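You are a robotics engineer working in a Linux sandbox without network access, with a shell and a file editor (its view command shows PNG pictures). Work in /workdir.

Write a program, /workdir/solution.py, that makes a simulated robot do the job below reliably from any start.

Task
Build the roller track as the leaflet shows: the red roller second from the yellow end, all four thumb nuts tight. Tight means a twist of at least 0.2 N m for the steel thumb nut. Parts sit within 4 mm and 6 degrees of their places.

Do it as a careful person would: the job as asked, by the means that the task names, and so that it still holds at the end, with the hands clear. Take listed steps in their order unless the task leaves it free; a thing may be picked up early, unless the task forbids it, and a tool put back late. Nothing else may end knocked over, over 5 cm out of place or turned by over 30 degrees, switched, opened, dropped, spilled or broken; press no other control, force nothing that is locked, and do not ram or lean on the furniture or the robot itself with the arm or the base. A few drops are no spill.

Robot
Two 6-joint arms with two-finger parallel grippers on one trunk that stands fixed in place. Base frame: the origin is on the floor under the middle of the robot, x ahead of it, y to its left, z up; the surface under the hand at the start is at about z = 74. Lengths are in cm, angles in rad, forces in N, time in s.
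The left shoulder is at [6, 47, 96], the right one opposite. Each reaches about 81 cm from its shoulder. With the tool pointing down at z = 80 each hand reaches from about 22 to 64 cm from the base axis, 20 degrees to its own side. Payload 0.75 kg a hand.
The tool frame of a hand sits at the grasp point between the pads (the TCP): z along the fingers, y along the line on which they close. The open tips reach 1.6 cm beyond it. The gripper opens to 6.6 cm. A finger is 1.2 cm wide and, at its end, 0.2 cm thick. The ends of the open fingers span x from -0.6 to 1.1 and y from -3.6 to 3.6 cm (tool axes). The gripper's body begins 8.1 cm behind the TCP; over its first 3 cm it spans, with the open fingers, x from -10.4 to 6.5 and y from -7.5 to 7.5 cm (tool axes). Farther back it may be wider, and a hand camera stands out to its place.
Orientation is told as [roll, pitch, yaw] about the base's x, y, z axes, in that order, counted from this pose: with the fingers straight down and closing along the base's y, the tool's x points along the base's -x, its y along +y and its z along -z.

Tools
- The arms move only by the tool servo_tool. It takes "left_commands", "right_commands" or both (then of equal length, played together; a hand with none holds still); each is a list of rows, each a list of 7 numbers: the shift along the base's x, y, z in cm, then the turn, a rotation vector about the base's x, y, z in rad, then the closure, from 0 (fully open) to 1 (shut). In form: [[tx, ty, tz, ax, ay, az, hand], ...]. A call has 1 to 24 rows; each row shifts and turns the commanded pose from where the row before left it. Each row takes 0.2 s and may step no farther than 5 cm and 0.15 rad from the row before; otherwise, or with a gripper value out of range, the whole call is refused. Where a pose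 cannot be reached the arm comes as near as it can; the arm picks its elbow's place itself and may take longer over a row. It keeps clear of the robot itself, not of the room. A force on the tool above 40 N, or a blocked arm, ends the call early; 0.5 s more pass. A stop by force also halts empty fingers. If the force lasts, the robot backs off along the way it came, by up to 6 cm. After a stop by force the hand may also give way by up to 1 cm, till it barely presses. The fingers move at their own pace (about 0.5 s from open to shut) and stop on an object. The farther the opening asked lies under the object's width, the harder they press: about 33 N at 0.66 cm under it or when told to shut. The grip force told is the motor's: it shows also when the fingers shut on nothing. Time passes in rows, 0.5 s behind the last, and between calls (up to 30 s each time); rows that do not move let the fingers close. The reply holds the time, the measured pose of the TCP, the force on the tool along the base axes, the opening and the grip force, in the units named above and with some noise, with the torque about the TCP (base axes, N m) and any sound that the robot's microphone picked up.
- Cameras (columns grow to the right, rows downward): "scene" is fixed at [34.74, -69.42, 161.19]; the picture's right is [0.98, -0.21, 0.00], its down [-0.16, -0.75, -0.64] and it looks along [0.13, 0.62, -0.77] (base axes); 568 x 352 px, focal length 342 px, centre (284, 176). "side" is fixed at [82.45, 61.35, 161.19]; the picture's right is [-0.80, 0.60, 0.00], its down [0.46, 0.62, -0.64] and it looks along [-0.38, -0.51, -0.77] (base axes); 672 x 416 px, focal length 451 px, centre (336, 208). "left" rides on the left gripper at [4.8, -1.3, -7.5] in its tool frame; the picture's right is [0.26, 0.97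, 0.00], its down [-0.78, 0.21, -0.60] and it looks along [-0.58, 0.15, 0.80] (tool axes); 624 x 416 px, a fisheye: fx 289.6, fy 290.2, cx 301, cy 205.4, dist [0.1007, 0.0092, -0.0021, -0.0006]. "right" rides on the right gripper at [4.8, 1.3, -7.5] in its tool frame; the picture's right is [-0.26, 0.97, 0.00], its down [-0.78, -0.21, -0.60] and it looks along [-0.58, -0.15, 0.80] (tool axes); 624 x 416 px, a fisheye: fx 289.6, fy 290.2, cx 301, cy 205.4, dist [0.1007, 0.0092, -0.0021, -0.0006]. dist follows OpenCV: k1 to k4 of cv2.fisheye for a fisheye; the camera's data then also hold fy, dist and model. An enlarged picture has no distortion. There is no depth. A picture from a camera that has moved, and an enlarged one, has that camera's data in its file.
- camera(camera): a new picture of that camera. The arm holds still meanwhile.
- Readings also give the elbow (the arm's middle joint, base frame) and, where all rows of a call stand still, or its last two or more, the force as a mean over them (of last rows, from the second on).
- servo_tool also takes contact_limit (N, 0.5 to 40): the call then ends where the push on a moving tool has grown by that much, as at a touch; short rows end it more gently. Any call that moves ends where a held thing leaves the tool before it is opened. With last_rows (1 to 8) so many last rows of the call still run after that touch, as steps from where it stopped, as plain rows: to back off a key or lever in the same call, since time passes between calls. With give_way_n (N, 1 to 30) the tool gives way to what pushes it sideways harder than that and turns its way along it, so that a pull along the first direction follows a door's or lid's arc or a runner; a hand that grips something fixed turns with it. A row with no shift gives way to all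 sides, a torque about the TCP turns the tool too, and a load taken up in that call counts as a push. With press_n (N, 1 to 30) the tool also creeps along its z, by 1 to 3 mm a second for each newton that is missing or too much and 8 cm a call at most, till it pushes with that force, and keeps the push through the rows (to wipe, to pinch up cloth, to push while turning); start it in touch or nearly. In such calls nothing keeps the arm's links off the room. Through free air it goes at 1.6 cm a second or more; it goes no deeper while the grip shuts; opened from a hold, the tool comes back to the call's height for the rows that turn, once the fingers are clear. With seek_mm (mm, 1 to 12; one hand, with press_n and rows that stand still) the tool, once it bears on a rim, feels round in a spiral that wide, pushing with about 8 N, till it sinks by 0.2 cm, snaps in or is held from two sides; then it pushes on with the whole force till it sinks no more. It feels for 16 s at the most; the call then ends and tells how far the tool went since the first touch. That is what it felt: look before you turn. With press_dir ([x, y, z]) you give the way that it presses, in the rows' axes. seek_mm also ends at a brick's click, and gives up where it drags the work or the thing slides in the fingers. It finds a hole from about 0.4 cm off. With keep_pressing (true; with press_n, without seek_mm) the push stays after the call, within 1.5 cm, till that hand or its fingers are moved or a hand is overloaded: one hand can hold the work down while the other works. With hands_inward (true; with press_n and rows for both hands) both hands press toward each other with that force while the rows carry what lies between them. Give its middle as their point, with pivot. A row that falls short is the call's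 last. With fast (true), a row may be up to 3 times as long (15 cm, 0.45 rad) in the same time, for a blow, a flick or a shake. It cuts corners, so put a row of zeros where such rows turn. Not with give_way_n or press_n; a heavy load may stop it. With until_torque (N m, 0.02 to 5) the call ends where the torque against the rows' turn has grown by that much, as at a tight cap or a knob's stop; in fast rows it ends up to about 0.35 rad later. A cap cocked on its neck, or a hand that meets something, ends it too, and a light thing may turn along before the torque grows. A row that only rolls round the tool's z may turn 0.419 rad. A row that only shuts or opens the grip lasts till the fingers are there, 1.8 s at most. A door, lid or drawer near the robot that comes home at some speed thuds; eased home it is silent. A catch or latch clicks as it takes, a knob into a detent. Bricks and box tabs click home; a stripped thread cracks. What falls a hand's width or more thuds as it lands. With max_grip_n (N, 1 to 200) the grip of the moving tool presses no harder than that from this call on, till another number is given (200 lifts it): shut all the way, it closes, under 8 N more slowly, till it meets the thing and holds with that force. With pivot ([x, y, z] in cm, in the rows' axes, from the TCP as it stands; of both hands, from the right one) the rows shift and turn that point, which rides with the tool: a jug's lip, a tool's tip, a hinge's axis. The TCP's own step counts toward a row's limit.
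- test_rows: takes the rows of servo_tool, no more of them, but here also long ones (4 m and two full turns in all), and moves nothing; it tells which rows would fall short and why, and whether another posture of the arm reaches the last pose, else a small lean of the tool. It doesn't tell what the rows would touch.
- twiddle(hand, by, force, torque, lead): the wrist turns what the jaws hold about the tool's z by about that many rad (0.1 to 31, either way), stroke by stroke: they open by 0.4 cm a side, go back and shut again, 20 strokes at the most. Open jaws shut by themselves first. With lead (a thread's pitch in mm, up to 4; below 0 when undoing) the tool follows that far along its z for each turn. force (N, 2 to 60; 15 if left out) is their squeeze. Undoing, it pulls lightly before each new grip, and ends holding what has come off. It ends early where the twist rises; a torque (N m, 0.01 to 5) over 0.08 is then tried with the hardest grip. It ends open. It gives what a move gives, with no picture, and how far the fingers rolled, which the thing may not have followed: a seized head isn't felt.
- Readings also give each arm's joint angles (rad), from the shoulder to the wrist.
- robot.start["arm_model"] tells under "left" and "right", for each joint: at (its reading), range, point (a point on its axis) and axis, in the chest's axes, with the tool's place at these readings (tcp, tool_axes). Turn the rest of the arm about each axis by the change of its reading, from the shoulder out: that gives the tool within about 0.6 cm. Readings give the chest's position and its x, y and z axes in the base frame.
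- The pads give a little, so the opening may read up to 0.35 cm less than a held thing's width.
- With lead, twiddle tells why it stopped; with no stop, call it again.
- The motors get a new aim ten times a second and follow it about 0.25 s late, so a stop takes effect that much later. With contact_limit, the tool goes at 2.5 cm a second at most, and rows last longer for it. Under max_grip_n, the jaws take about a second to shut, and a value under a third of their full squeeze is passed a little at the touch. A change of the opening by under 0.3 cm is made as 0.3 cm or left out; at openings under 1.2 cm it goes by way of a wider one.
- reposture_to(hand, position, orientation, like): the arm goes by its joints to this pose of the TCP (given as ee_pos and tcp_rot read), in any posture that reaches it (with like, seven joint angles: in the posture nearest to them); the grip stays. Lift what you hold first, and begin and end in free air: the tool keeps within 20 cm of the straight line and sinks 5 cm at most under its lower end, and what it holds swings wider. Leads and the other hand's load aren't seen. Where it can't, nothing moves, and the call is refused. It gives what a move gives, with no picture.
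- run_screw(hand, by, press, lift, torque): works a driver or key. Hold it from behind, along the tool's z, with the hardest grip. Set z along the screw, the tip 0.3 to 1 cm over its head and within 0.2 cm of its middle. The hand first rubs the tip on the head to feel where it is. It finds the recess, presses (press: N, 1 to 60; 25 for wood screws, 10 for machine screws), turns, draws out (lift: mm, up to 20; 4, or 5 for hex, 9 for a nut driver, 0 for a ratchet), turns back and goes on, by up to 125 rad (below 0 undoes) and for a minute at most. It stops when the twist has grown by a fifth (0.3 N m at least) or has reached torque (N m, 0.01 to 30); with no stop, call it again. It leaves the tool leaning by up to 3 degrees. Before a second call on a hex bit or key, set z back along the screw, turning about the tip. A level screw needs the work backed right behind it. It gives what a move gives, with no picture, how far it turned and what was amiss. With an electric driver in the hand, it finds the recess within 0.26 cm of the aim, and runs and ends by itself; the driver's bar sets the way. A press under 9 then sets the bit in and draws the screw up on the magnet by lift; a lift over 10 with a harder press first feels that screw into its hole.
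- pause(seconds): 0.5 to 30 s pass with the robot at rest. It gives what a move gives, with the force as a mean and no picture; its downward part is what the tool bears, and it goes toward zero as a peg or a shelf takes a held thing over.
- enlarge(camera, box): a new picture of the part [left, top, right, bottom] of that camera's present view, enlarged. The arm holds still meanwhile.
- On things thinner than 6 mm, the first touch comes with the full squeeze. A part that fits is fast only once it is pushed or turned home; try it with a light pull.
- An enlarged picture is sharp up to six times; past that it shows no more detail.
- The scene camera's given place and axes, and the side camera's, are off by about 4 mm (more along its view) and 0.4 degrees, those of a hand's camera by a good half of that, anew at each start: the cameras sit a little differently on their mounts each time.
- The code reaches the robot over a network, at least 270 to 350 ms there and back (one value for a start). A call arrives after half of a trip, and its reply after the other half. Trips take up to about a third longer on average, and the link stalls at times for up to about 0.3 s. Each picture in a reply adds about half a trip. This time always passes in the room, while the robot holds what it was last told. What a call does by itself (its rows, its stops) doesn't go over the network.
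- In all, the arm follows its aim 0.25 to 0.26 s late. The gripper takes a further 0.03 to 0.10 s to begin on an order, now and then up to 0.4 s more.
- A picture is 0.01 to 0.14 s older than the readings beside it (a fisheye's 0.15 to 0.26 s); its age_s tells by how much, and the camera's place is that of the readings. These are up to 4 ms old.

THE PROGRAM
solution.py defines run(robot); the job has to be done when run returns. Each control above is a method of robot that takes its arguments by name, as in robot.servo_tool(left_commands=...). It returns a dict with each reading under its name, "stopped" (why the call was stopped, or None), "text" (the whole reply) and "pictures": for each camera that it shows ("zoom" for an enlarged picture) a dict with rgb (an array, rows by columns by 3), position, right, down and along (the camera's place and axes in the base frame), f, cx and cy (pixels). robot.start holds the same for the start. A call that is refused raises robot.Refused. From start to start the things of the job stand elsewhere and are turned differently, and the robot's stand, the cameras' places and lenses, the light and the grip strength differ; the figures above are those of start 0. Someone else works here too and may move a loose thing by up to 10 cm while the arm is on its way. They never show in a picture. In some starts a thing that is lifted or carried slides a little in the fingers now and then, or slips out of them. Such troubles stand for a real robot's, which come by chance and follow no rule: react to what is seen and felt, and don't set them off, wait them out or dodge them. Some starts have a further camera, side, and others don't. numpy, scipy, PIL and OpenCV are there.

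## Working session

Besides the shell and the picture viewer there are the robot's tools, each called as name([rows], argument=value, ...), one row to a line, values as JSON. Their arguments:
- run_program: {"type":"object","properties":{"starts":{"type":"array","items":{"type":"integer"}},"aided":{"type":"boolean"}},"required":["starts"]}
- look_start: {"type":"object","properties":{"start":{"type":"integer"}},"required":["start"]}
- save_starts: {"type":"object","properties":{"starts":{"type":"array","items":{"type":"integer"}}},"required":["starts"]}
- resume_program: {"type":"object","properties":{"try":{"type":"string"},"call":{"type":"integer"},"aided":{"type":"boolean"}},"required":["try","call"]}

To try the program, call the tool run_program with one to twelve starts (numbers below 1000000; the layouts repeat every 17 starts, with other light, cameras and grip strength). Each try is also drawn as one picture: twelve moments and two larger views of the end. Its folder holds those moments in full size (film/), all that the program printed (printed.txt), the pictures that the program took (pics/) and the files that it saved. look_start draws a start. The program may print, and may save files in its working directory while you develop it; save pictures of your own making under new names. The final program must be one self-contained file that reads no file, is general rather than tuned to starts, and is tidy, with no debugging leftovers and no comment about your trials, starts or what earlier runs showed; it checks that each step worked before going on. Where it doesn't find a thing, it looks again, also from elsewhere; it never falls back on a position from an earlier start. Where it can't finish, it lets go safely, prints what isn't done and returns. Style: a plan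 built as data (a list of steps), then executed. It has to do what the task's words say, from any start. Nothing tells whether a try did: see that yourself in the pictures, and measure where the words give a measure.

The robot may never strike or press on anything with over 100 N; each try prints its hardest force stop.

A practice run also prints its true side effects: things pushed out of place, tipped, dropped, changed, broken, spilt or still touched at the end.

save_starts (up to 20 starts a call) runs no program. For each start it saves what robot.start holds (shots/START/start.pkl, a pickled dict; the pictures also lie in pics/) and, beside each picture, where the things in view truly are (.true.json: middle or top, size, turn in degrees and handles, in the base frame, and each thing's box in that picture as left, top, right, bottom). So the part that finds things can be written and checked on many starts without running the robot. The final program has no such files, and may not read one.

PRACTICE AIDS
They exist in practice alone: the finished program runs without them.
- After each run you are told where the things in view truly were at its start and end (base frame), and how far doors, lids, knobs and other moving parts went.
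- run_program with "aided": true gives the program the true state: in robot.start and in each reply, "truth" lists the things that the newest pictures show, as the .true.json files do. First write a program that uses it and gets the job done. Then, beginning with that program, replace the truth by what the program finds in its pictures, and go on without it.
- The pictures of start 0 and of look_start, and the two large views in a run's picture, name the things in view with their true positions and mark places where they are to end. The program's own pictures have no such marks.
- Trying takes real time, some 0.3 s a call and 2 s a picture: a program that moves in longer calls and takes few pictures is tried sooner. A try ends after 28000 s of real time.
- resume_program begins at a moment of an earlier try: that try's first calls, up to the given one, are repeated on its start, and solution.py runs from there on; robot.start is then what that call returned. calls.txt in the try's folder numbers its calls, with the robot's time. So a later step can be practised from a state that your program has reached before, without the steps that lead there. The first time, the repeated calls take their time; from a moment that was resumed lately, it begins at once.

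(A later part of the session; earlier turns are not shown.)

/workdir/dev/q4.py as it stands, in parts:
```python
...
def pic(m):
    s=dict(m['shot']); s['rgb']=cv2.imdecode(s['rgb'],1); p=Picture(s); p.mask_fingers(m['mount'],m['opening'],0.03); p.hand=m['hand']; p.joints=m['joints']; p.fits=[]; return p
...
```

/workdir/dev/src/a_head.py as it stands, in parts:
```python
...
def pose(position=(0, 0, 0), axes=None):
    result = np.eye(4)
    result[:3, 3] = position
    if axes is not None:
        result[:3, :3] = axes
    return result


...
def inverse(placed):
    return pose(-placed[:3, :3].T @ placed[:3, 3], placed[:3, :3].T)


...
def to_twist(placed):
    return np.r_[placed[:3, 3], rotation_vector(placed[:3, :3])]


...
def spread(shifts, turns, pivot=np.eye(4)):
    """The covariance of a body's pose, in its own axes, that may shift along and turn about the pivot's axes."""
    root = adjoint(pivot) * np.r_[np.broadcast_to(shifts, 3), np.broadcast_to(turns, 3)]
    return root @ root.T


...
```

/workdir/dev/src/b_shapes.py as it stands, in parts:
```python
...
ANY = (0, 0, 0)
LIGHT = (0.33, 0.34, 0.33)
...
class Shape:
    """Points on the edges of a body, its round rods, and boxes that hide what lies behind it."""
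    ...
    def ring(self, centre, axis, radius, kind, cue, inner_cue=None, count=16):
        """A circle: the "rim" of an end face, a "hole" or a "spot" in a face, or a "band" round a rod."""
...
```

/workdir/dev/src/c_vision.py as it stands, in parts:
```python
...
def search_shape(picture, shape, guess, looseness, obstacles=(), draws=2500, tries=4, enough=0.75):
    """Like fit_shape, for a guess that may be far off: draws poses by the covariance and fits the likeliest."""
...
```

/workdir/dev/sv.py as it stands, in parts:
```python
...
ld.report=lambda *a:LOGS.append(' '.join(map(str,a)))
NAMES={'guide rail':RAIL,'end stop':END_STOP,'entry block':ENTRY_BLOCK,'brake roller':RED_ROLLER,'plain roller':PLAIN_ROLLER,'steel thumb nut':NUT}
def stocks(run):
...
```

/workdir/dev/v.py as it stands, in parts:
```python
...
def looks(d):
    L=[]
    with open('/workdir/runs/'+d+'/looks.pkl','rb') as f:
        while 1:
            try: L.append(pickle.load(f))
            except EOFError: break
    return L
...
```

View /tmp/v.png

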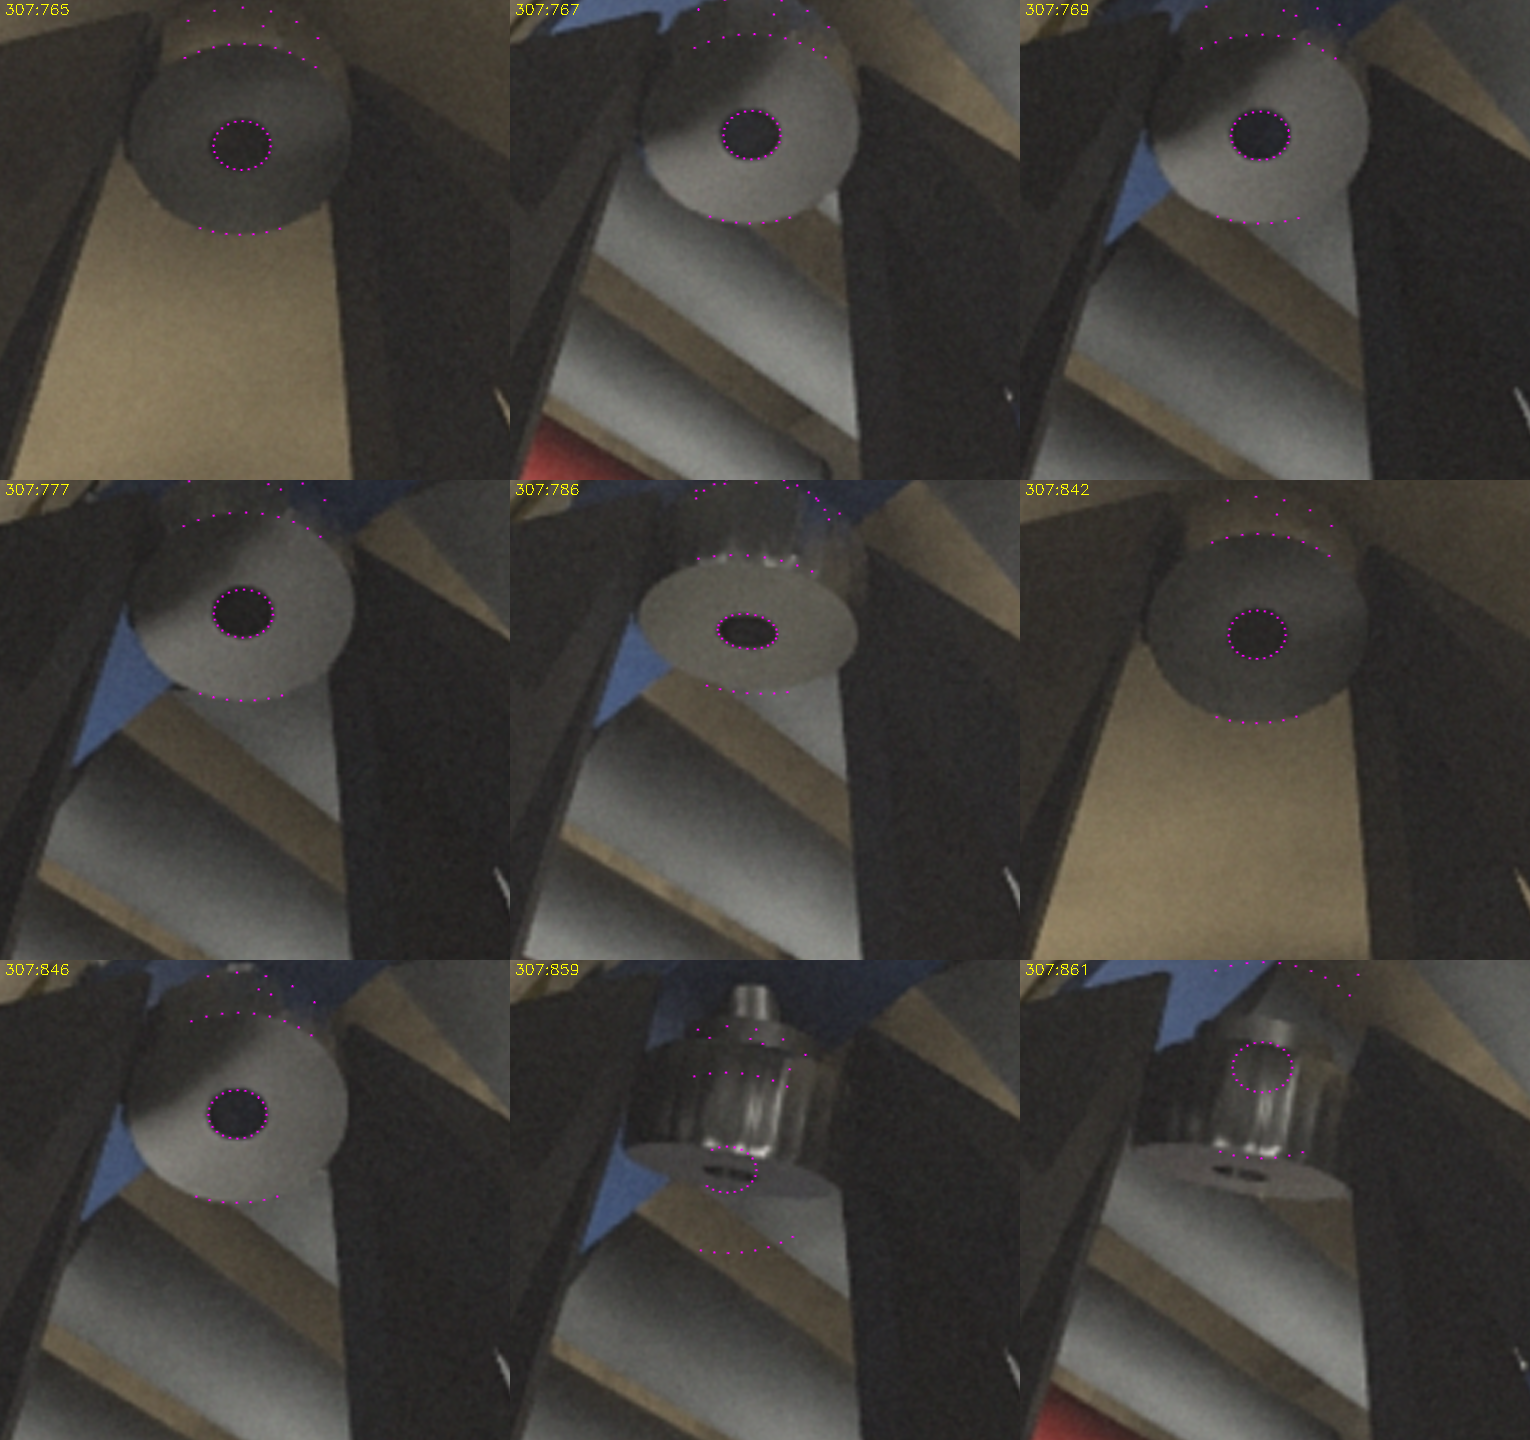

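```bash
cd /workdir/runs; for d in 017_start20* 020_start20* 021_start3*; do echo -n "$d: "; grep -E "insert thumb|pressed|STEP mount thumb|TROUBLE" $d/report.txt | awk '/STEP mount thumb/{printf " |"; on=1} /insert thumb/{printf " %s",$8} /pressed/{if(on)printf " (%s)",$4} /TROUBLE/{if(on)printf " T"}'; echo; done
```

```text
017_start201:  | 0.32 (0.10) | 0.36 (0.18) | 0.69 0.32 (0.14) | 0.31 (0.15)
017_start202: 
017_start203:  | 0.23 (0.09) | 0.27 (0.08) | 0.27 (0.17) | 0.24 (0.03)
017_start204:  | 0.73 0.3 (0.13) | 0.89 0.89 0.88 0.87 0.95 0.94 0.94 0.95 0.87 0.83 0.76 0.56 T | 0.8 0.79 0.63 0.25 (0.09) | 0.33 (0.17) | 0.33 (0.18)
020_start201: 
020_start202: 
020_start203: 
020_start204: 
021_start307:  | 0.46 0.48 0.47 0.46 0.44 (0.41) 0.75 0.42 (0.54) 0.81 0.48 0.48 0.48 0.47 T | 0.42 (0.45) 0.41 (0.74) T | 0.45 0.43 (0.38) T T T T T
021_start308: 
021_start309:  | 0.95 0.52 0.52 0.52 0.51 0.91 0.79 0.55 0.53 0.42 T T | 0.85 0.38 (0.22) | 0.24 (0.11) | 0.4 (0.21) | 0.39 (0.26)
021_start310: 
021_start311:  | 0.31 (0.13) | 0.36 (0.18) | 0.83 0.6 0.61 0.61 0.61 0.72 0.47 0.45 0.43 (0.47) T T | 0.8 0.45 0.45 0.45 0.45 0.82 0.4 (0.45) 1.76 1.47 1.44 1.26 1.18 T T | 0.3 (0.12) | 0.95 0.57 0.55 0.48 0.46 T | 0.88 0.51 0.49 0.46 0.42 (0.39)
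021_start312:  | 0.47 0.47 0.45 0.36 (0.17) | 0.67 0.36 (0.18) | 0.98 0.68 0.71 0.72 0.7 0.83 0.54 0.77 0.89 0.91 0.71 0.7 0.69 0.68 0.43 (0.72) T | 0.43 (0.66) T | T | T | T
021_start313:  | 0.47 0.43 (0.44) 0.34 T T | 0.3 (0.15) | 0.3 (0.17) | 0.19 (0.07) | 0.49 0.42 (0.57) 0.6 0.32 T T | 0.29 (0.20)
021_start314:  | 0.82 0.62 0.63 0.63 0.38 (0.33) | 0.92 0.5 0.48 0.47 0.44 0.93 0.94 0.56 0.57 0.55 1.08 1.05 1.03 0.64 0.56 T | T T T | 0.36 (0.21) T T T T T
021_start315:  | 0.71 0.56 0.56 0.56 0.55 0.78 0.64 0.56 0.56 0.41 (0.36) | 1.08 1.01 0.64 0.62 0.5 T T | T T | T T | T T | T
021_start316:  | 0.79 0.62 0.61 0.6 0.61 0.72 0.44 0.41 T T | 0.45 0.41 (0.35) | 0.4 (0.31) | 0.55 0.4 (0.35) | 0.84 0.48 0.48 0.48 0.48 0.76 0.36 (0.43) 0.56 0.34 T T | 0.53 0.5 0.43 (0.28) T T T T T T
021_start317:  | 0.49 0.37 (0.31) | 0.7 0.35 (0.29) | 0.85 0.6 0.59 0.6 0.6 0.74 0.47 0.46 0.48 0.45 T T | T | 0.87 0.7 0.7 0.7 0.7 1.04 1.03 0.78 0.79 0.78 0.91 0.86 0.44 (0.62) T T | 0.79 0.48 0.49 0.54 0.53 0.93 0.94 0.72 0.73 0.71 T | 0.91 0.48 0.46 0.43 (0.37) | 0.74 0.28 (0.06)
021_start318:  | 0.81 0.51 0.51 0.51 0.51 0.9 0.67 0.67 0.66 0.65 0.82 0.29 (0.41) T T T | 0.19 (0.16) T T T T T
```

```bash
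cd /workdir/dev; cat > n1.py <<'E'
# collect the held-nut looks into one small file
from q4 import *
import glob,os
out=[]
for d in sorted(glob.glob('/workdir/runs/0(17|20|21)*'.replace('(17|20|21)','17'))+glob.glob('/workdir/runs/020*')+glob.glob('/workdir/runs/021*')):
    d=os.path.basename(d)
    try: L=looks(d)
    except Exception as e: print(d,e); continue
    prev=None;grip=0
    for m in L:
        h=[h for n,p,h,mo in m['parts'] if n=='thumb nut' and h is not None]
        if not h: prev=None; continue
        if prev is None: grip+=1; prev=h[0]
        tool=m['camera']@inverse(m['mount']); c=[t for t in m['truth'] or [] if t['name']=='steel thumb nut']
        t=min(c,key=lambda t:np.linalg.norm(np.array(t['centre'])-(tool@h[0])[:3,3])) if c else None
        out.append(dict(run=d,call=m['call'],hand=m['hand'],grip=grip,first=prev,held=h[0],shot=m['shot'],mount=m['mount'],camera=m['camera'],opening=m['opening'],joints=m['joints'],truth=t,frame=m['frame'],fit=m['fits'][0][1] if m['fits'] else None))
pickle.dump(out,open('/tmp/nuts.pkl','wb')); print(len(out)); print(out[5]['truth'])
E
python n1.py
```

```text
464
{'name': 'steel thumb nut', 'centre': [32.3, -2.0, 76.9], 'size': [2.5, 2.5, 1.5], 'yaw': 0.0, 'tilt': 1, 'foot_top_z': [76.2, 77.7]}
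```

```bash
cd /workdir/dev; cat > n2.py <<'E'
from q4 import *
N=pickle.load(open('/tmp/nuts.pkl','rb'))
def face(R=1.17,r=0.3,cue=ANY):
    s=Shape(); s.ring(0.71*Z,Z,R,"rim",cue,count=60); s.ring(0.71*Z,Z,r,"hole",LIGHT,count=24); return s
def P(m):
    p=pic(m); p.blind[:]=0; return p
if __name__=='__main__':
    rows=[]
    for m in N:
        p=P(m); g=inverse(m['mount'])@m['first']
        piv=inverse(m['first'])@pose((0.2,0,1.2))
        f=search_shape(p,face(),g,spread((0.2,0.1,0.3),(0.01,0.06,0.001),piv))
        H=m['mount']@f.placed; W=m['camera']@f.placed; t=m['truth']
        tw=to_twist(H@inverse(m['first']))
        print(m['run'][-3:],m['run'][:3],m['grip'],m['call'],m['hand'][0],'q %.2f'%f.quality,'first',(10*m['first'][:3,3]).round(1),'now',(10*H[:3,3]).round(1),'piv %4.0f'%(1e3*tw[4]),'dz %5.1f tilt %s'%(10*(W[2,3]-t['centre'][2]),t['tilt']) if t else '')
E
python n2.py > /tmp/n2.txt; head -150 /tmp/n2.txt | cut -c1-110
```

```text
201 017 1 125 r q 0.86 first [ 1.8  0.  11.8] now [ 1.9  0.7 10.6] piv  -15 dz   0.9 tilt 1
201 017 1 127 r q 0.82 first [ 1.8  0.  11.8] now [ 1.8  0.8 11. ] piv  -13 dz  -0.2 tilt 0
201 017 2 143 l q 0.90 first [ 3.2  0.  13.7] now [ 3.5  0.3 13.7] piv   13 dz  -0.3 tilt 0
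201 017 2 146 l q 0.86 first [ 3.2  0.  13.7] now [ 3.2  0.3 14.2] piv   11 dz   0.8 tilt 0
201 017 3 162 r q 0.81 first [ 3.5  0.  14.3] now [ 3.8  0.8 14.1] piv   -3 dz   0.7 tilt 0
201 017 3 164 r q 0.89 first [ 3.5  0.  14.3] now [ 3.6  0.8 14.3] piv  -11 dz   0.2 tilt 1
201 017 4 183 l q 0.86 first [ 2.2  0.  11.6] now [ 2.7  0.3 11.7] piv    0 dz   0.6 tilt 0
201 017 4 186 l q 0.67 first [ 2.2  0.  11.6] now [ 2.4  0.3 12.2] piv    3 dz   0.5 tilt 1
201 017 5 524 l q 0.90 first [ 3.   0.  12.8] now [ 3.1  0.2 12.7] piv    6 dz   1.3 tilt 0
201 017 5 526 l q 0.86 first [ 3.   0.  12.8] now [ 3.2  0.2 12.5] piv    8 dz   0.6 tilt 1
201 017 5 530 l q 0.88 first [ 3.   0.  12.8] now [ 3.3  0.2 12.4] piv    6 dz   0.3 tilt 1
201 017 5 532 l q 0.89 first [ 3.   0.  12.8] now [ 3.3  0.2 12.5] piv   25 dz   0.7 tilt 0
201 017 6 595 l q 0.76 first [ 2.9  0.  12. ] now [ 2.7  0.2 11.4] piv   -2 dz   1.1 tilt 0
201 017 6 597 l q 0.88 first [ 2.9  0.  12. ] now [ 3.   0.2 11.2] piv    6 dz   0.4 tilt 1
201 017 6 603 l q 0.95 first [ 2.9  0.  12. ] now [ 3.1  0.1 11. ] piv   11 dz   0.3 tilt 1
201 017 6 605 l q 0.94 first [ 2.9  0.  12. ] now [ 2.9  0.2 11.3] piv   24 dz   1.0 tilt 0
201 017 7 668 r q 0.90 first [ 2.3  0.  11.1] now [ 2.3  0.2 11.2] piv    0 dz   0.9 tilt 0
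201 017 7 670 r q 0.79 first [ 2.3  0.  11.1] now [ 2.5  0.2 11. ] piv  -11 dz   0.9 tilt 1
201 017 7 675 r q 0.76 first [ 2.3  0.  11.1] now [ 2.5  0.3 11. ] piv  -11 dz   0.8 tilt 0
201 017 7 678 r q 0.81 first [ 2.3  0.  11.1] now [ 3.3  0.2 10.4] piv   -7 dz   0.7 tilt 0
201 017 8 735 r q 0.90 first [ 2.   0.  12.6] now [ 1.8  0.1 11.6] piv    2 dz   0.9 tilt 0
201 017 8 737 r q 0.95 first [ 2.   0.  12.6] now [ 1.9  0.2 11.6] piv   -8 dz   0.3 tilt 1
201 017 8 739 r q 0.94 first [ 2.   0.  12.6] now [ 2.   0.2 11.5] piv  -10 dz   1.2 tilt 0
201 017 8 741 r q 0.86 first [ 2.   0.  12.6] now [ 2.   0.2 11.6] piv  -20 dz   0.8 tilt 0
202 017 1 120 r q 0.92 first [ 2.7  0.  11.7] now [ 3.1 -0.1 12.6] piv   -7 dz  -0.6 tilt 1
202 017 1 122 r q 0.93 first [ 2.7  0.  11.7] now [ 3.  -0.  12.7] piv   -6 dz   2.1 tilt 1
202 017 2 139 l q 0.82 first [ 2.4  0.  13. ] now [ 2.3  0.  12.4] piv    7 dz   0.0 tilt 0
202 017 2 142 l q 0.80 first [ 2.4  0.  13. ] now [ 2.3 -0.  12.4] piv   -6 dz   0.4 tilt 1
202 017 3 159 r q 0.87 first [ 2.9  0.  13.2] now [ 3.  0. 13.] piv   -6 dz   0.3 tilt 0
202 017 3 161 r q 0.89 first [ 2.9  0.  13.2] now [ 3.   0.1 12.9] piv    2 dz   1.4 tilt 1
202 017 4 179 l q 0.87 first [ 2.6  0.  13.5] now [ 1.9 -0.1 12.4] piv   16 dz   0.4 tilt 0
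203 017 1 119 r q 0.98 first [ 0.3  0.  11.8] now [ 0.8  0.1 12. ] piv    5 dz   0.8 tilt 1
203 017 1 121 r q 0.92 first [ 0.3  0.  11.8] now [ 0.8  0.1 12.1] piv    4 dz   0.2 tilt 1
203 017 2 138 l q 0.93 first [ 2.5  0.  12.9] now [ 2.7  0.5 12.6] piv    2 dz   0.6 tilt 0
203 017 2 140 l q 0.93 first [ 2.5  0.  12.9] now [ 2.7  0.5 12.6] piv    4 dz  -0.4 tilt 0
203 017 3 158 r q 0.93 first [ 1.7  0.  12.4] now [ 2.   0.  11.3] piv   -7 dz   0.4 tilt 0
203 017 3 160 r q 0.90 first [ 1.7  0.  12.4] now [ 2.  -0.  11.3] piv   -5 dz   0.7 tilt 1
203 017 4 177 l q 0.85 first [ 1.4  0.  10.7] now [ 1.5  0.4 10.7] piv    5 dz   0.6 tilt 0
203 017 4 180 l q 0.74 first [ 1.4  0.  10.7] now [ 1.2  0.5 11.2] piv   -3 dz   0.4 tilt 1
203 017 5 562 l q 0.96 first [-1.   0.  11.4] now [-0.4  0.5  9.6] piv    3 dz   0.1 tilt 0
203 017 5 564 l q 0.87 first [-1.   0.  11.4] now [-0.4  0.4  9.4] piv   -2 dz   0.2 tilt 0
203 017 5 568 l q 0.89 first [-1.   0.  11.4] now [-0.4  0.5  9.5] piv   -2 dz  -0.5 tilt 1
203 017 5 570 l q 0.85 first [-1.   0.  11.4] now [-0.3  0.5  9.4] piv   -1 dz   0.3 tilt 0
203 017 6 631 l q 0.90 first [ 1.1  0.  11.4] now [ 1.3  0.3 10.9] piv   -1 dz   0.1 tilt 0
203 017 6 633 l q 0.96 first [ 1.1  0.  11.4] now [ 1.5  0.3 10.8] piv    5 dz  -0.5 tilt 1
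203 017 6 637 l q 0.95 first [ 1.1  0.  11.4] now [ 1.5  0.2 10.7] piv    6 dz   0.2 tilt 0
203 017 6 639 l q 0.98 first [ 1.1  0.  11.4] now [ 1.5  0.2 10.7] piv   11 dz   0.7 tilt 0
203 017 7 721 r q 0.81 first [ 1.4  0.  13.4] now [ 1.8  0.2 12.3] piv   -4 dz   0.6 tilt 0
203 017 7 723 r q 0.83 first [ 1.4  0.  13.4] now [ 1.8  0.2 12.5] piv   -4 dz   0.3 tilt 1
203 017 7 729 r q 0.92 first [ 1.4  0.  13.4] now [ 1.8  0.2 12.5] piv   -7 dz   0.6 tilt 1
203 017 7 731 r q 0.96 first [ 1.4  0.  13.4] now [ 1.8  0.2 12.3] piv  -17 dz   0.8 tilt 0
203 017 8 786 r q 0.95 first [ 1.9  0.  13.5] now [ 2.3  0.  13.1] piv   -2 dz   0.5 tilt 1
203 017 8 788 r q 0.87 first [ 1.9  0.  13.5] now [ 2.4  0.1 13.1] piv   -2 dz   0.2 tilt 1
203 017 8 792 r q 0.92 first [ 1.9  0.  13.5] now [ 2.3  0.1 13.2] piv  -10 dz  -0.8 tilt 1
203 017 8 794 r q 0.86 first [ 1.9  0.  13.5] now [ 2.5  0.1 13.1] piv   -3 dz   0.5 tilt 0
204 017 1 128 r q 0.92 first [-0.1  0.  14.3] now [-0.8  0.  14.1] piv   -6 dz   0.3 tilt 0
204 017 1 130 r q 0.90 first [-0.1  0.  14.3] now [-0.6  0.2 13.6] piv    8 dz   2.1 tilt 1
204 017 2 146 l q 0.93 first [ 3.9  0.  12.7] now [ 3.3  0.2 12.1] piv   12 dz  -0.5 tilt 1
204 017 2 148 l q 0.93 first [ 3.9  0.  12.7] now [ 3.1  0.2 12.3] piv    2 dz   0.7 tilt 0
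204 017 3 165 r q 0.93 first [ 0.5  0.  12.2] now [ 0.5  0.1 12.6] piv   -8 dz  -0.3 tilt 1
204 017 3 167 r q 0.86 first [ 0.5  0.  12.2] now [ 0.9  0.3 12.1] piv   13 dz   1.6 tilt 1
204 017 4 186 l q 0.83 first [-0.4  0.  12. ] now [ 0.5  0.4 12.6] piv   -2 dz  -1.3 tilt 0
204 017 4 188 l q 0.89 first [-0.4  0.  12. ] now [ 0.6  0.3 12.2] piv    3 dz   0.7 tilt 0
204 017 5 590 l q 0.93 first [ 0.3  0.  13.6] now [ 1.   0.4 12.8] piv    9 dz   0.4 tilt 0
204 017 5 592 l q 0.92 first [ 0.3  0.  13.6] now [ 1.   0.5 12.8] piv    8 dz   0.4 tilt 0
204 017 5 596 l q 0.92 first [ 0.3  0.  13.6] now [ 0.8  0.5 12.9] piv   -3 dz  -0.0 tilt 0
204 017 5 599 l q 0.96 first [ 0.3  0.  13.6] now [ 0.9  0.5 12.7] piv    6 dz   0.5 tilt 0
204 017 6 663 l q 0.94 first [ 1.7  0.  13.1] now [ 1.6  0.4 12.3] piv    7 dz   0.9 tilt 0
204 017 6 665 l q 0.87 first [ 1.7  0.  13.1] now [ 1.5  0.4 12.5] piv    2 dz   0.0 tilt 1
204 017 6 670 l q 0.90 first [ 1.7  0.  13.1] now [ 1.6  0.4 12.4] piv    5 dz   0.3 tilt 1
204 017 6 676 l q 0.85 first [ 1.7  0.  13.1] now [ 1.6  0.4 12.3] piv   10 dz  -0.1 tilt 0
204 017 6 683 l q 0.88 first [ 1.7  0.  13.1] now [ 1.7  0.4 12.3] piv   10 dz   0.1 tilt 2
204 017 6 689 l q 0.89 first [ 1.7  0.  13.1] now [ 1.7  0.4 12.3] piv   14 dz   0.6 tilt 1
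204 017 6 692 l q 0.95 first [ 1.7  0.  13.1] now [ 1.7  0.4 12.2] piv   17 dz  -0.3 tilt 3
204 017 6 698 l q 0.42 first [ 1.7  0.  13.1] now [ 0.2  0.4 11.1] piv   35 dz   0.9 tilt 13
204 017 7 742 l q 0.95 first [ 0.8  0.  14.2] now [ 0.7  0.5 13.7] piv    1 dz   0.3 tilt 0
204 017 7 744 l q 0.92 first [ 0.8  0.  14.2] now [ 0.9  0.4 13.4] piv    7 dz   0.4 tilt 0
204 017 7 751 l q 0.96 first [ 0.8  0.  14.2] now [ 0.8  0.4 13.6] piv    3 dz  -0.1 tilt 1
204 017 7 756 l q 0.98 first [ 0.8  0.  14.2] now [ 0.7  0.4 13.8] piv    8 dz   0.1 tilt 0
204 017 8 816 r q 0.77 first [ 3.2  0.  14.4] now [ 3.   0.1 13.8] piv  -20 dz   0.2 tilt 0
204 017 8 818 r q 0.86 first [ 3.2  0.  14.4] now [ 3.2  0.1 14. ] piv   -8 dz   0.0 tilt 1
204 017 8 824 r q 0.92 first [ 3.2  0.  14.4] now [ 3.3  0.1 13.8] piv  -12 dz   0.1 tilt 1
204 017 8 826 r q 0.95 first [ 3.2  0.  14.4] now [ 3.7  0.1 13.4] piv   -2 dz   0.6 tilt 0
204 017 9 883 r q 0.92 first [ 3.4  0.  12.6] now [ 1.7 -0.1 12.7] piv    1 dz   0.2 tilt 1
204 017 9 885 r q 0.93 first [ 3.4  0.  12.6] now [ 2.   0.1 12.4] piv    7 dz  -0.2 tilt 1
204 017 9 891 r q 0.95 first [ 3.4  0.  12.6] now [ 1.8  0.  12.5] piv   -1 dz   0.2 tilt 1
204 017 9 893 r q 0.86 first [ 3.4  0.  12.6] now [ 1.5 -0.  12.7] piv    3 dz   0.6 tilt 0
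307 021 1 126 r q 0.95 first [ 1.4  0.  12.4] now [ 1.8 -0.3 12.4] piv    1 dz  -0.0 tilt 0
307 021 1 129 r q 0.88 first [ 1.4  0.  12.4] now [ 2.  -0.3 12.2] piv    0 dz  -0.1 tilt 0
307 021 2 147 l q 0.89 first [ 2.7  0.  13. ] now [ 2.2  0.5 12.4] piv    7 dz  -0.1 tilt 0
307 021 2 149 l q 0.95 first [ 2.7  0.  13. ] now [ 1.9  0.4 12.6] piv   -4 dz   0.1 tilt 0
307 021 3 165 r q 0.86 first [ 2.5  0.  13.5] now [ 2.9 -0.3 11.7] piv   -5 dz   0.3 tilt 1
307 021 3 167 r q 0.95 first [ 2.5  0.  13.5] now [ 2.9 -0.3 11.8] piv   -4 dz  -0.9 tilt 1
307 021 4 185 l q 0.88 first [ 2.   0.  12.9] now [ 2.1  0.2 11.2] piv   22 dz   0.9 tilt 0
307 021 4 188 l q 0.64 first [ 2.   0.  12.9] now [ 1.8  0.3 14.6] piv    3 dz   0.9 tilt 0
307 021 4 191 l q 0.94 first [ 2.   0.  12.9] now [ 1.8  0.4 14.7] piv    2 dz   0.3 tilt 4
307 021 5 238 l q 0.89 first [ 3.7  0.  14.4] now [ 3.8  0.3 13.5] piv   18 dz   0.4 tilt 0
307 021 5 241 l q 0.64 first [ 3.7  0.  14.4] now [ 3.3  0.4 15.5] piv    1 dz   0.8 tilt 0
307 021 5 244 l q 0.88 first [ 3.7  0.  14.4] now [ 3.9  0.2 14.5] piv   20 dz  -0.1 tilt 0
307 021 6 289 l q 0.89 first [ 1.4  0.  11.9] now [ 1.4  0.1 10.2] piv   26 dz   1.0 tilt 0
307 021 6 292 l q 0.61 first [ 1.4  0.  11.9] now [ 0.6  0.5 11.3] piv   -3 dz   0.6 tilt 1
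307 021 6 295 l q 0.90 first [ 1.4  0.  11.9] now [ 1.2  0.2 10.6] piv   20 dz   0.0 tilt 0
307 021 7 382 l q 0.93 first [ 2.1  0.  12.3] now [ 2.1  0.5 11.8] piv    9 dz  -0.4 tilt 0
307 021 7 385 l q 0.62 first [ 2.1  0.  12.3] now [ 2.1  0.5 11.9] piv    3 dz  -0.0 tilt 0
307 021 7 388 l q 0.82 first [ 2.1  0.  12.3] now [ 2.7  0.1 10.7] piv   23 dz   0.8 tilt 0
307 021 8 431 l q 0.86 first [ 0.5  0.  11.8] now [ 1.   0.4 11.5] piv   13 dz  -0.4 tilt 0
307 021 8 434 l q 0.64 first [ 0.5  0.  11.8] now [ 0.9  0.4 11.6] piv    7 dz   0.4 tilt 1
307 021 9 765 l q 0.94 first [ 2.5  0.  12.3] now [ 1.6  0.  11.4] piv   -1 dz   0.4 tilt 0
307 021 9 767 l q 0.94 first [ 2.5  0.  12.3] now [ 1.9 -0.1 13.1] piv    5 dz   0.0 tilt 0
307 021 9 769 l q 0.94 first [ 2.5  0.  12.3] now [ 1.7  0.2 13.4] piv   -4 dz   0.1 tilt 2
307 021 9 777 l q 0.92 first [ 2.5  0.  12.3] now [ 2.8  0.3 12.5] piv   17 dz   0.3 tilt 0
307 021 9 779 l q 0.93 first [ 2.5  0.  12.3] now [ 2.4  0.1 13.7] piv   21 dz  -0.6 tilt 1
307 021 9 781 l q 0.89 first [ 2.5  0.  12.3] now [ 2.2  0.2 13.9] piv   13 dz   0.8 tilt 5
307 021 9 786 l q 0.30 first [ 2.5  0.  12.3] now [ 0.5  0.2 11.5] piv   18 dz   0.4 tilt 18
307 021 9 788 l q 0.42 first [ 2.5  0.  12.3] now [ 0.3  0.1 11. ] piv    3 dz   0.4 tilt 24
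307 021 9 791 l q 0.26 first [ 2.5  0.  12.3] now [ 1.5  0.2 12.1] piv   20 dz   0.3 tilt 1
307 021 9 798 l q 0.25 first [ 2.5  0.  12.3] now [-0.9 -0.2  8.8] piv   37 dz   3.1 tilt 24
307 021 10 842 l q 0.95 first [ 0.5  0.  11.8] now [ 0.6  0.2 11.4] piv   -3 dz  -0.0 tilt 1
307 021 10 844 l q 0.88 first [ 0.5  0.  11.8] now [ 0.6  0.2 11.4] piv   -2 dz  -0.6 tilt 0
307 021 10 846 l q 0.90 first [ 0.5  0.  11.8] now [ 0.6  0.2 11.3] piv   -8 dz   0.3 tilt 1
307 021 10 850 l q 0.88 first [ 0.5  0.  11.8] now [ 0.4  0.3 11.3] piv    1 dz   0.3 tilt 0
307 021 10 852 l q 0.87 first [ 0.5  0.  11.8] now [ 0.4  0.3 11.3] piv   11 dz  -0.1 tilt 1
307 021 10 855 l q 0.92 first [ 0.5  0.  11.8] now [ 0.4  0.3 11.2] piv    0 dz  -0.3 tilt 3
307 021 10 859 l q 0.32 first [ 0.5  0.  11.8] now [ 4.  -0.  15.7] piv    5 dz  -7.7 tilt 40
307 021 10 861 l q 0.36 first [ 0.5  0.  11.8] now [ 4.4 -0.  15.2] piv    9 dz  -7.6 tilt 44
307 021 10 863 l q 0.23 first [ 0.5  0.  11.8] now [-3.5 -0.5  7. ] piv   23 dz   2.3 tilt 42
307 021 11 906 l q 0.98 first [ 2.3  0.  10.6] now [ 2.2  0.3 10.8] piv    0 dz   0.8 tilt 0
307 021 11 908 l q 0.94 first [ 2.3  0.  10.6] now [ 2.1  0.3 10.8] piv   -6 dz  -0.9 tilt 0
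307 021 11 911 l q 0.93 first [ 2.3  0.  10.6] now [ 2.2  0.3 10.7] piv   -7 dz   0.4 tilt 2
307 021 11 916 l q 0.93 first [ 2.3  0.  10.6] now [ 2.7  0.4 10.2] piv   22 dz  -0.1 tilt 0
308 021 1 152 l q 0.90 first [ 0.6  0.  11.8] now [ 0.4  0.7 11.9] piv   -6 dz   0.1 tilt 0
308 021 1 155 l q 0.83 first [ 0.6  0.  11.8] now [ 0.5  0.6 11.6] piv    8 dz  -0.0 tilt 1
308 021 2 172 r q 0.95 first [ 2.2  0.  10.4] now [2.3 0.1 9.3] piv   -3 dz   0.3 tilt 0
308 021 2 174 r q 0.93 first [ 2.2  0.  10.4] now [2.3 0.1 9.2] piv    0 dz   0.4 tilt 0
308 021 3 193 l q 0.71 first [ 0.8  0.  12.4] now [ 1.1  0.4 10.8] piv   15 dz   0.7 tilt 0
308 021 4 233 l q 0.65 first [ 4.   0.  12.4] now [ 3.8  0.4 11.4] piv   18 dz   0.3 tilt 0
308 021 4 235 l q 0.87 first [ 4.   0.  12.4] now [ 3.8  0.3 11.6] piv   17 dz   1.0 tilt 1
309 021 1 131 r q 0.93 first [ 2.1  0.  12.9] now [ 2.1  0.  11.1] piv   -1 dz   1.1 tilt 1
309 021 1 133 r q 0.86 first [ 2.1  0.  12.9] now [ 2.1  0.  11.1] piv   -7 dz  -1.4 tilt 1
309 021 2 152 l q 0.88 first [ 0.7  0.  10.7] now [ 1.3 -0.2  9.6] piv    9 dz   0.8 tilt 0
309 021 2 155 l q 0.75 first [ 0.7  0.  10.7] now [ 1.3 -0.1 11.3] piv    7 dz  -0.8 tilt 1
309 021 3 171 r q 0.76 first [ 1.7  0.  11.4] now [ 1.9 -0.3 11. ] piv    4 dz   0.8 tilt 2
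309 021 4 209 r q 0.86 first [ 1.8  0.  12.9] now [ 1.8 -0.1 13. ] piv   14 dz   2.0 tilt 0
309 021 4 211 r q 0.80 first [ 1.8  0.  12.9] now [ 1.7 -0.1 13.1] piv   13 dz   0.2 tilt 1
309 021 5 231 l q 0.89 first [-0.1  0.  12.1] now [-0.   0.2 11.5] piv    2 dz   0.4 tilt 0
309 021 5 234 l q 0.74 first [-0.1  0.  12.1] now [ 0.1  0.  11.4] piv    8 dz   0.5 tilt 1
309 021 6 595 r q 0.85 first [ 1.2  0.  11.2] now [ 1.5  0.1 10.3] piv   -4 dz   0.9 tilt 0
309 021 6 598 r q 0.87 first [ 1.2  0.  11.2] now [ 1.7  0.1 10.1] piv    2 dz   0.0 tilt 1
309 021 6 605 r q 0.80 first [ 1.2  0.  11.2] now [ 1.8  0.2 10.1] piv   -7 dz   0.1 tilt 4
309 021 6 612 r q 0.45 first [ 1.2  0.  11.2] now [ 0.5 -0.  11.1] piv   28 dz  -2.2 tilt 10
```

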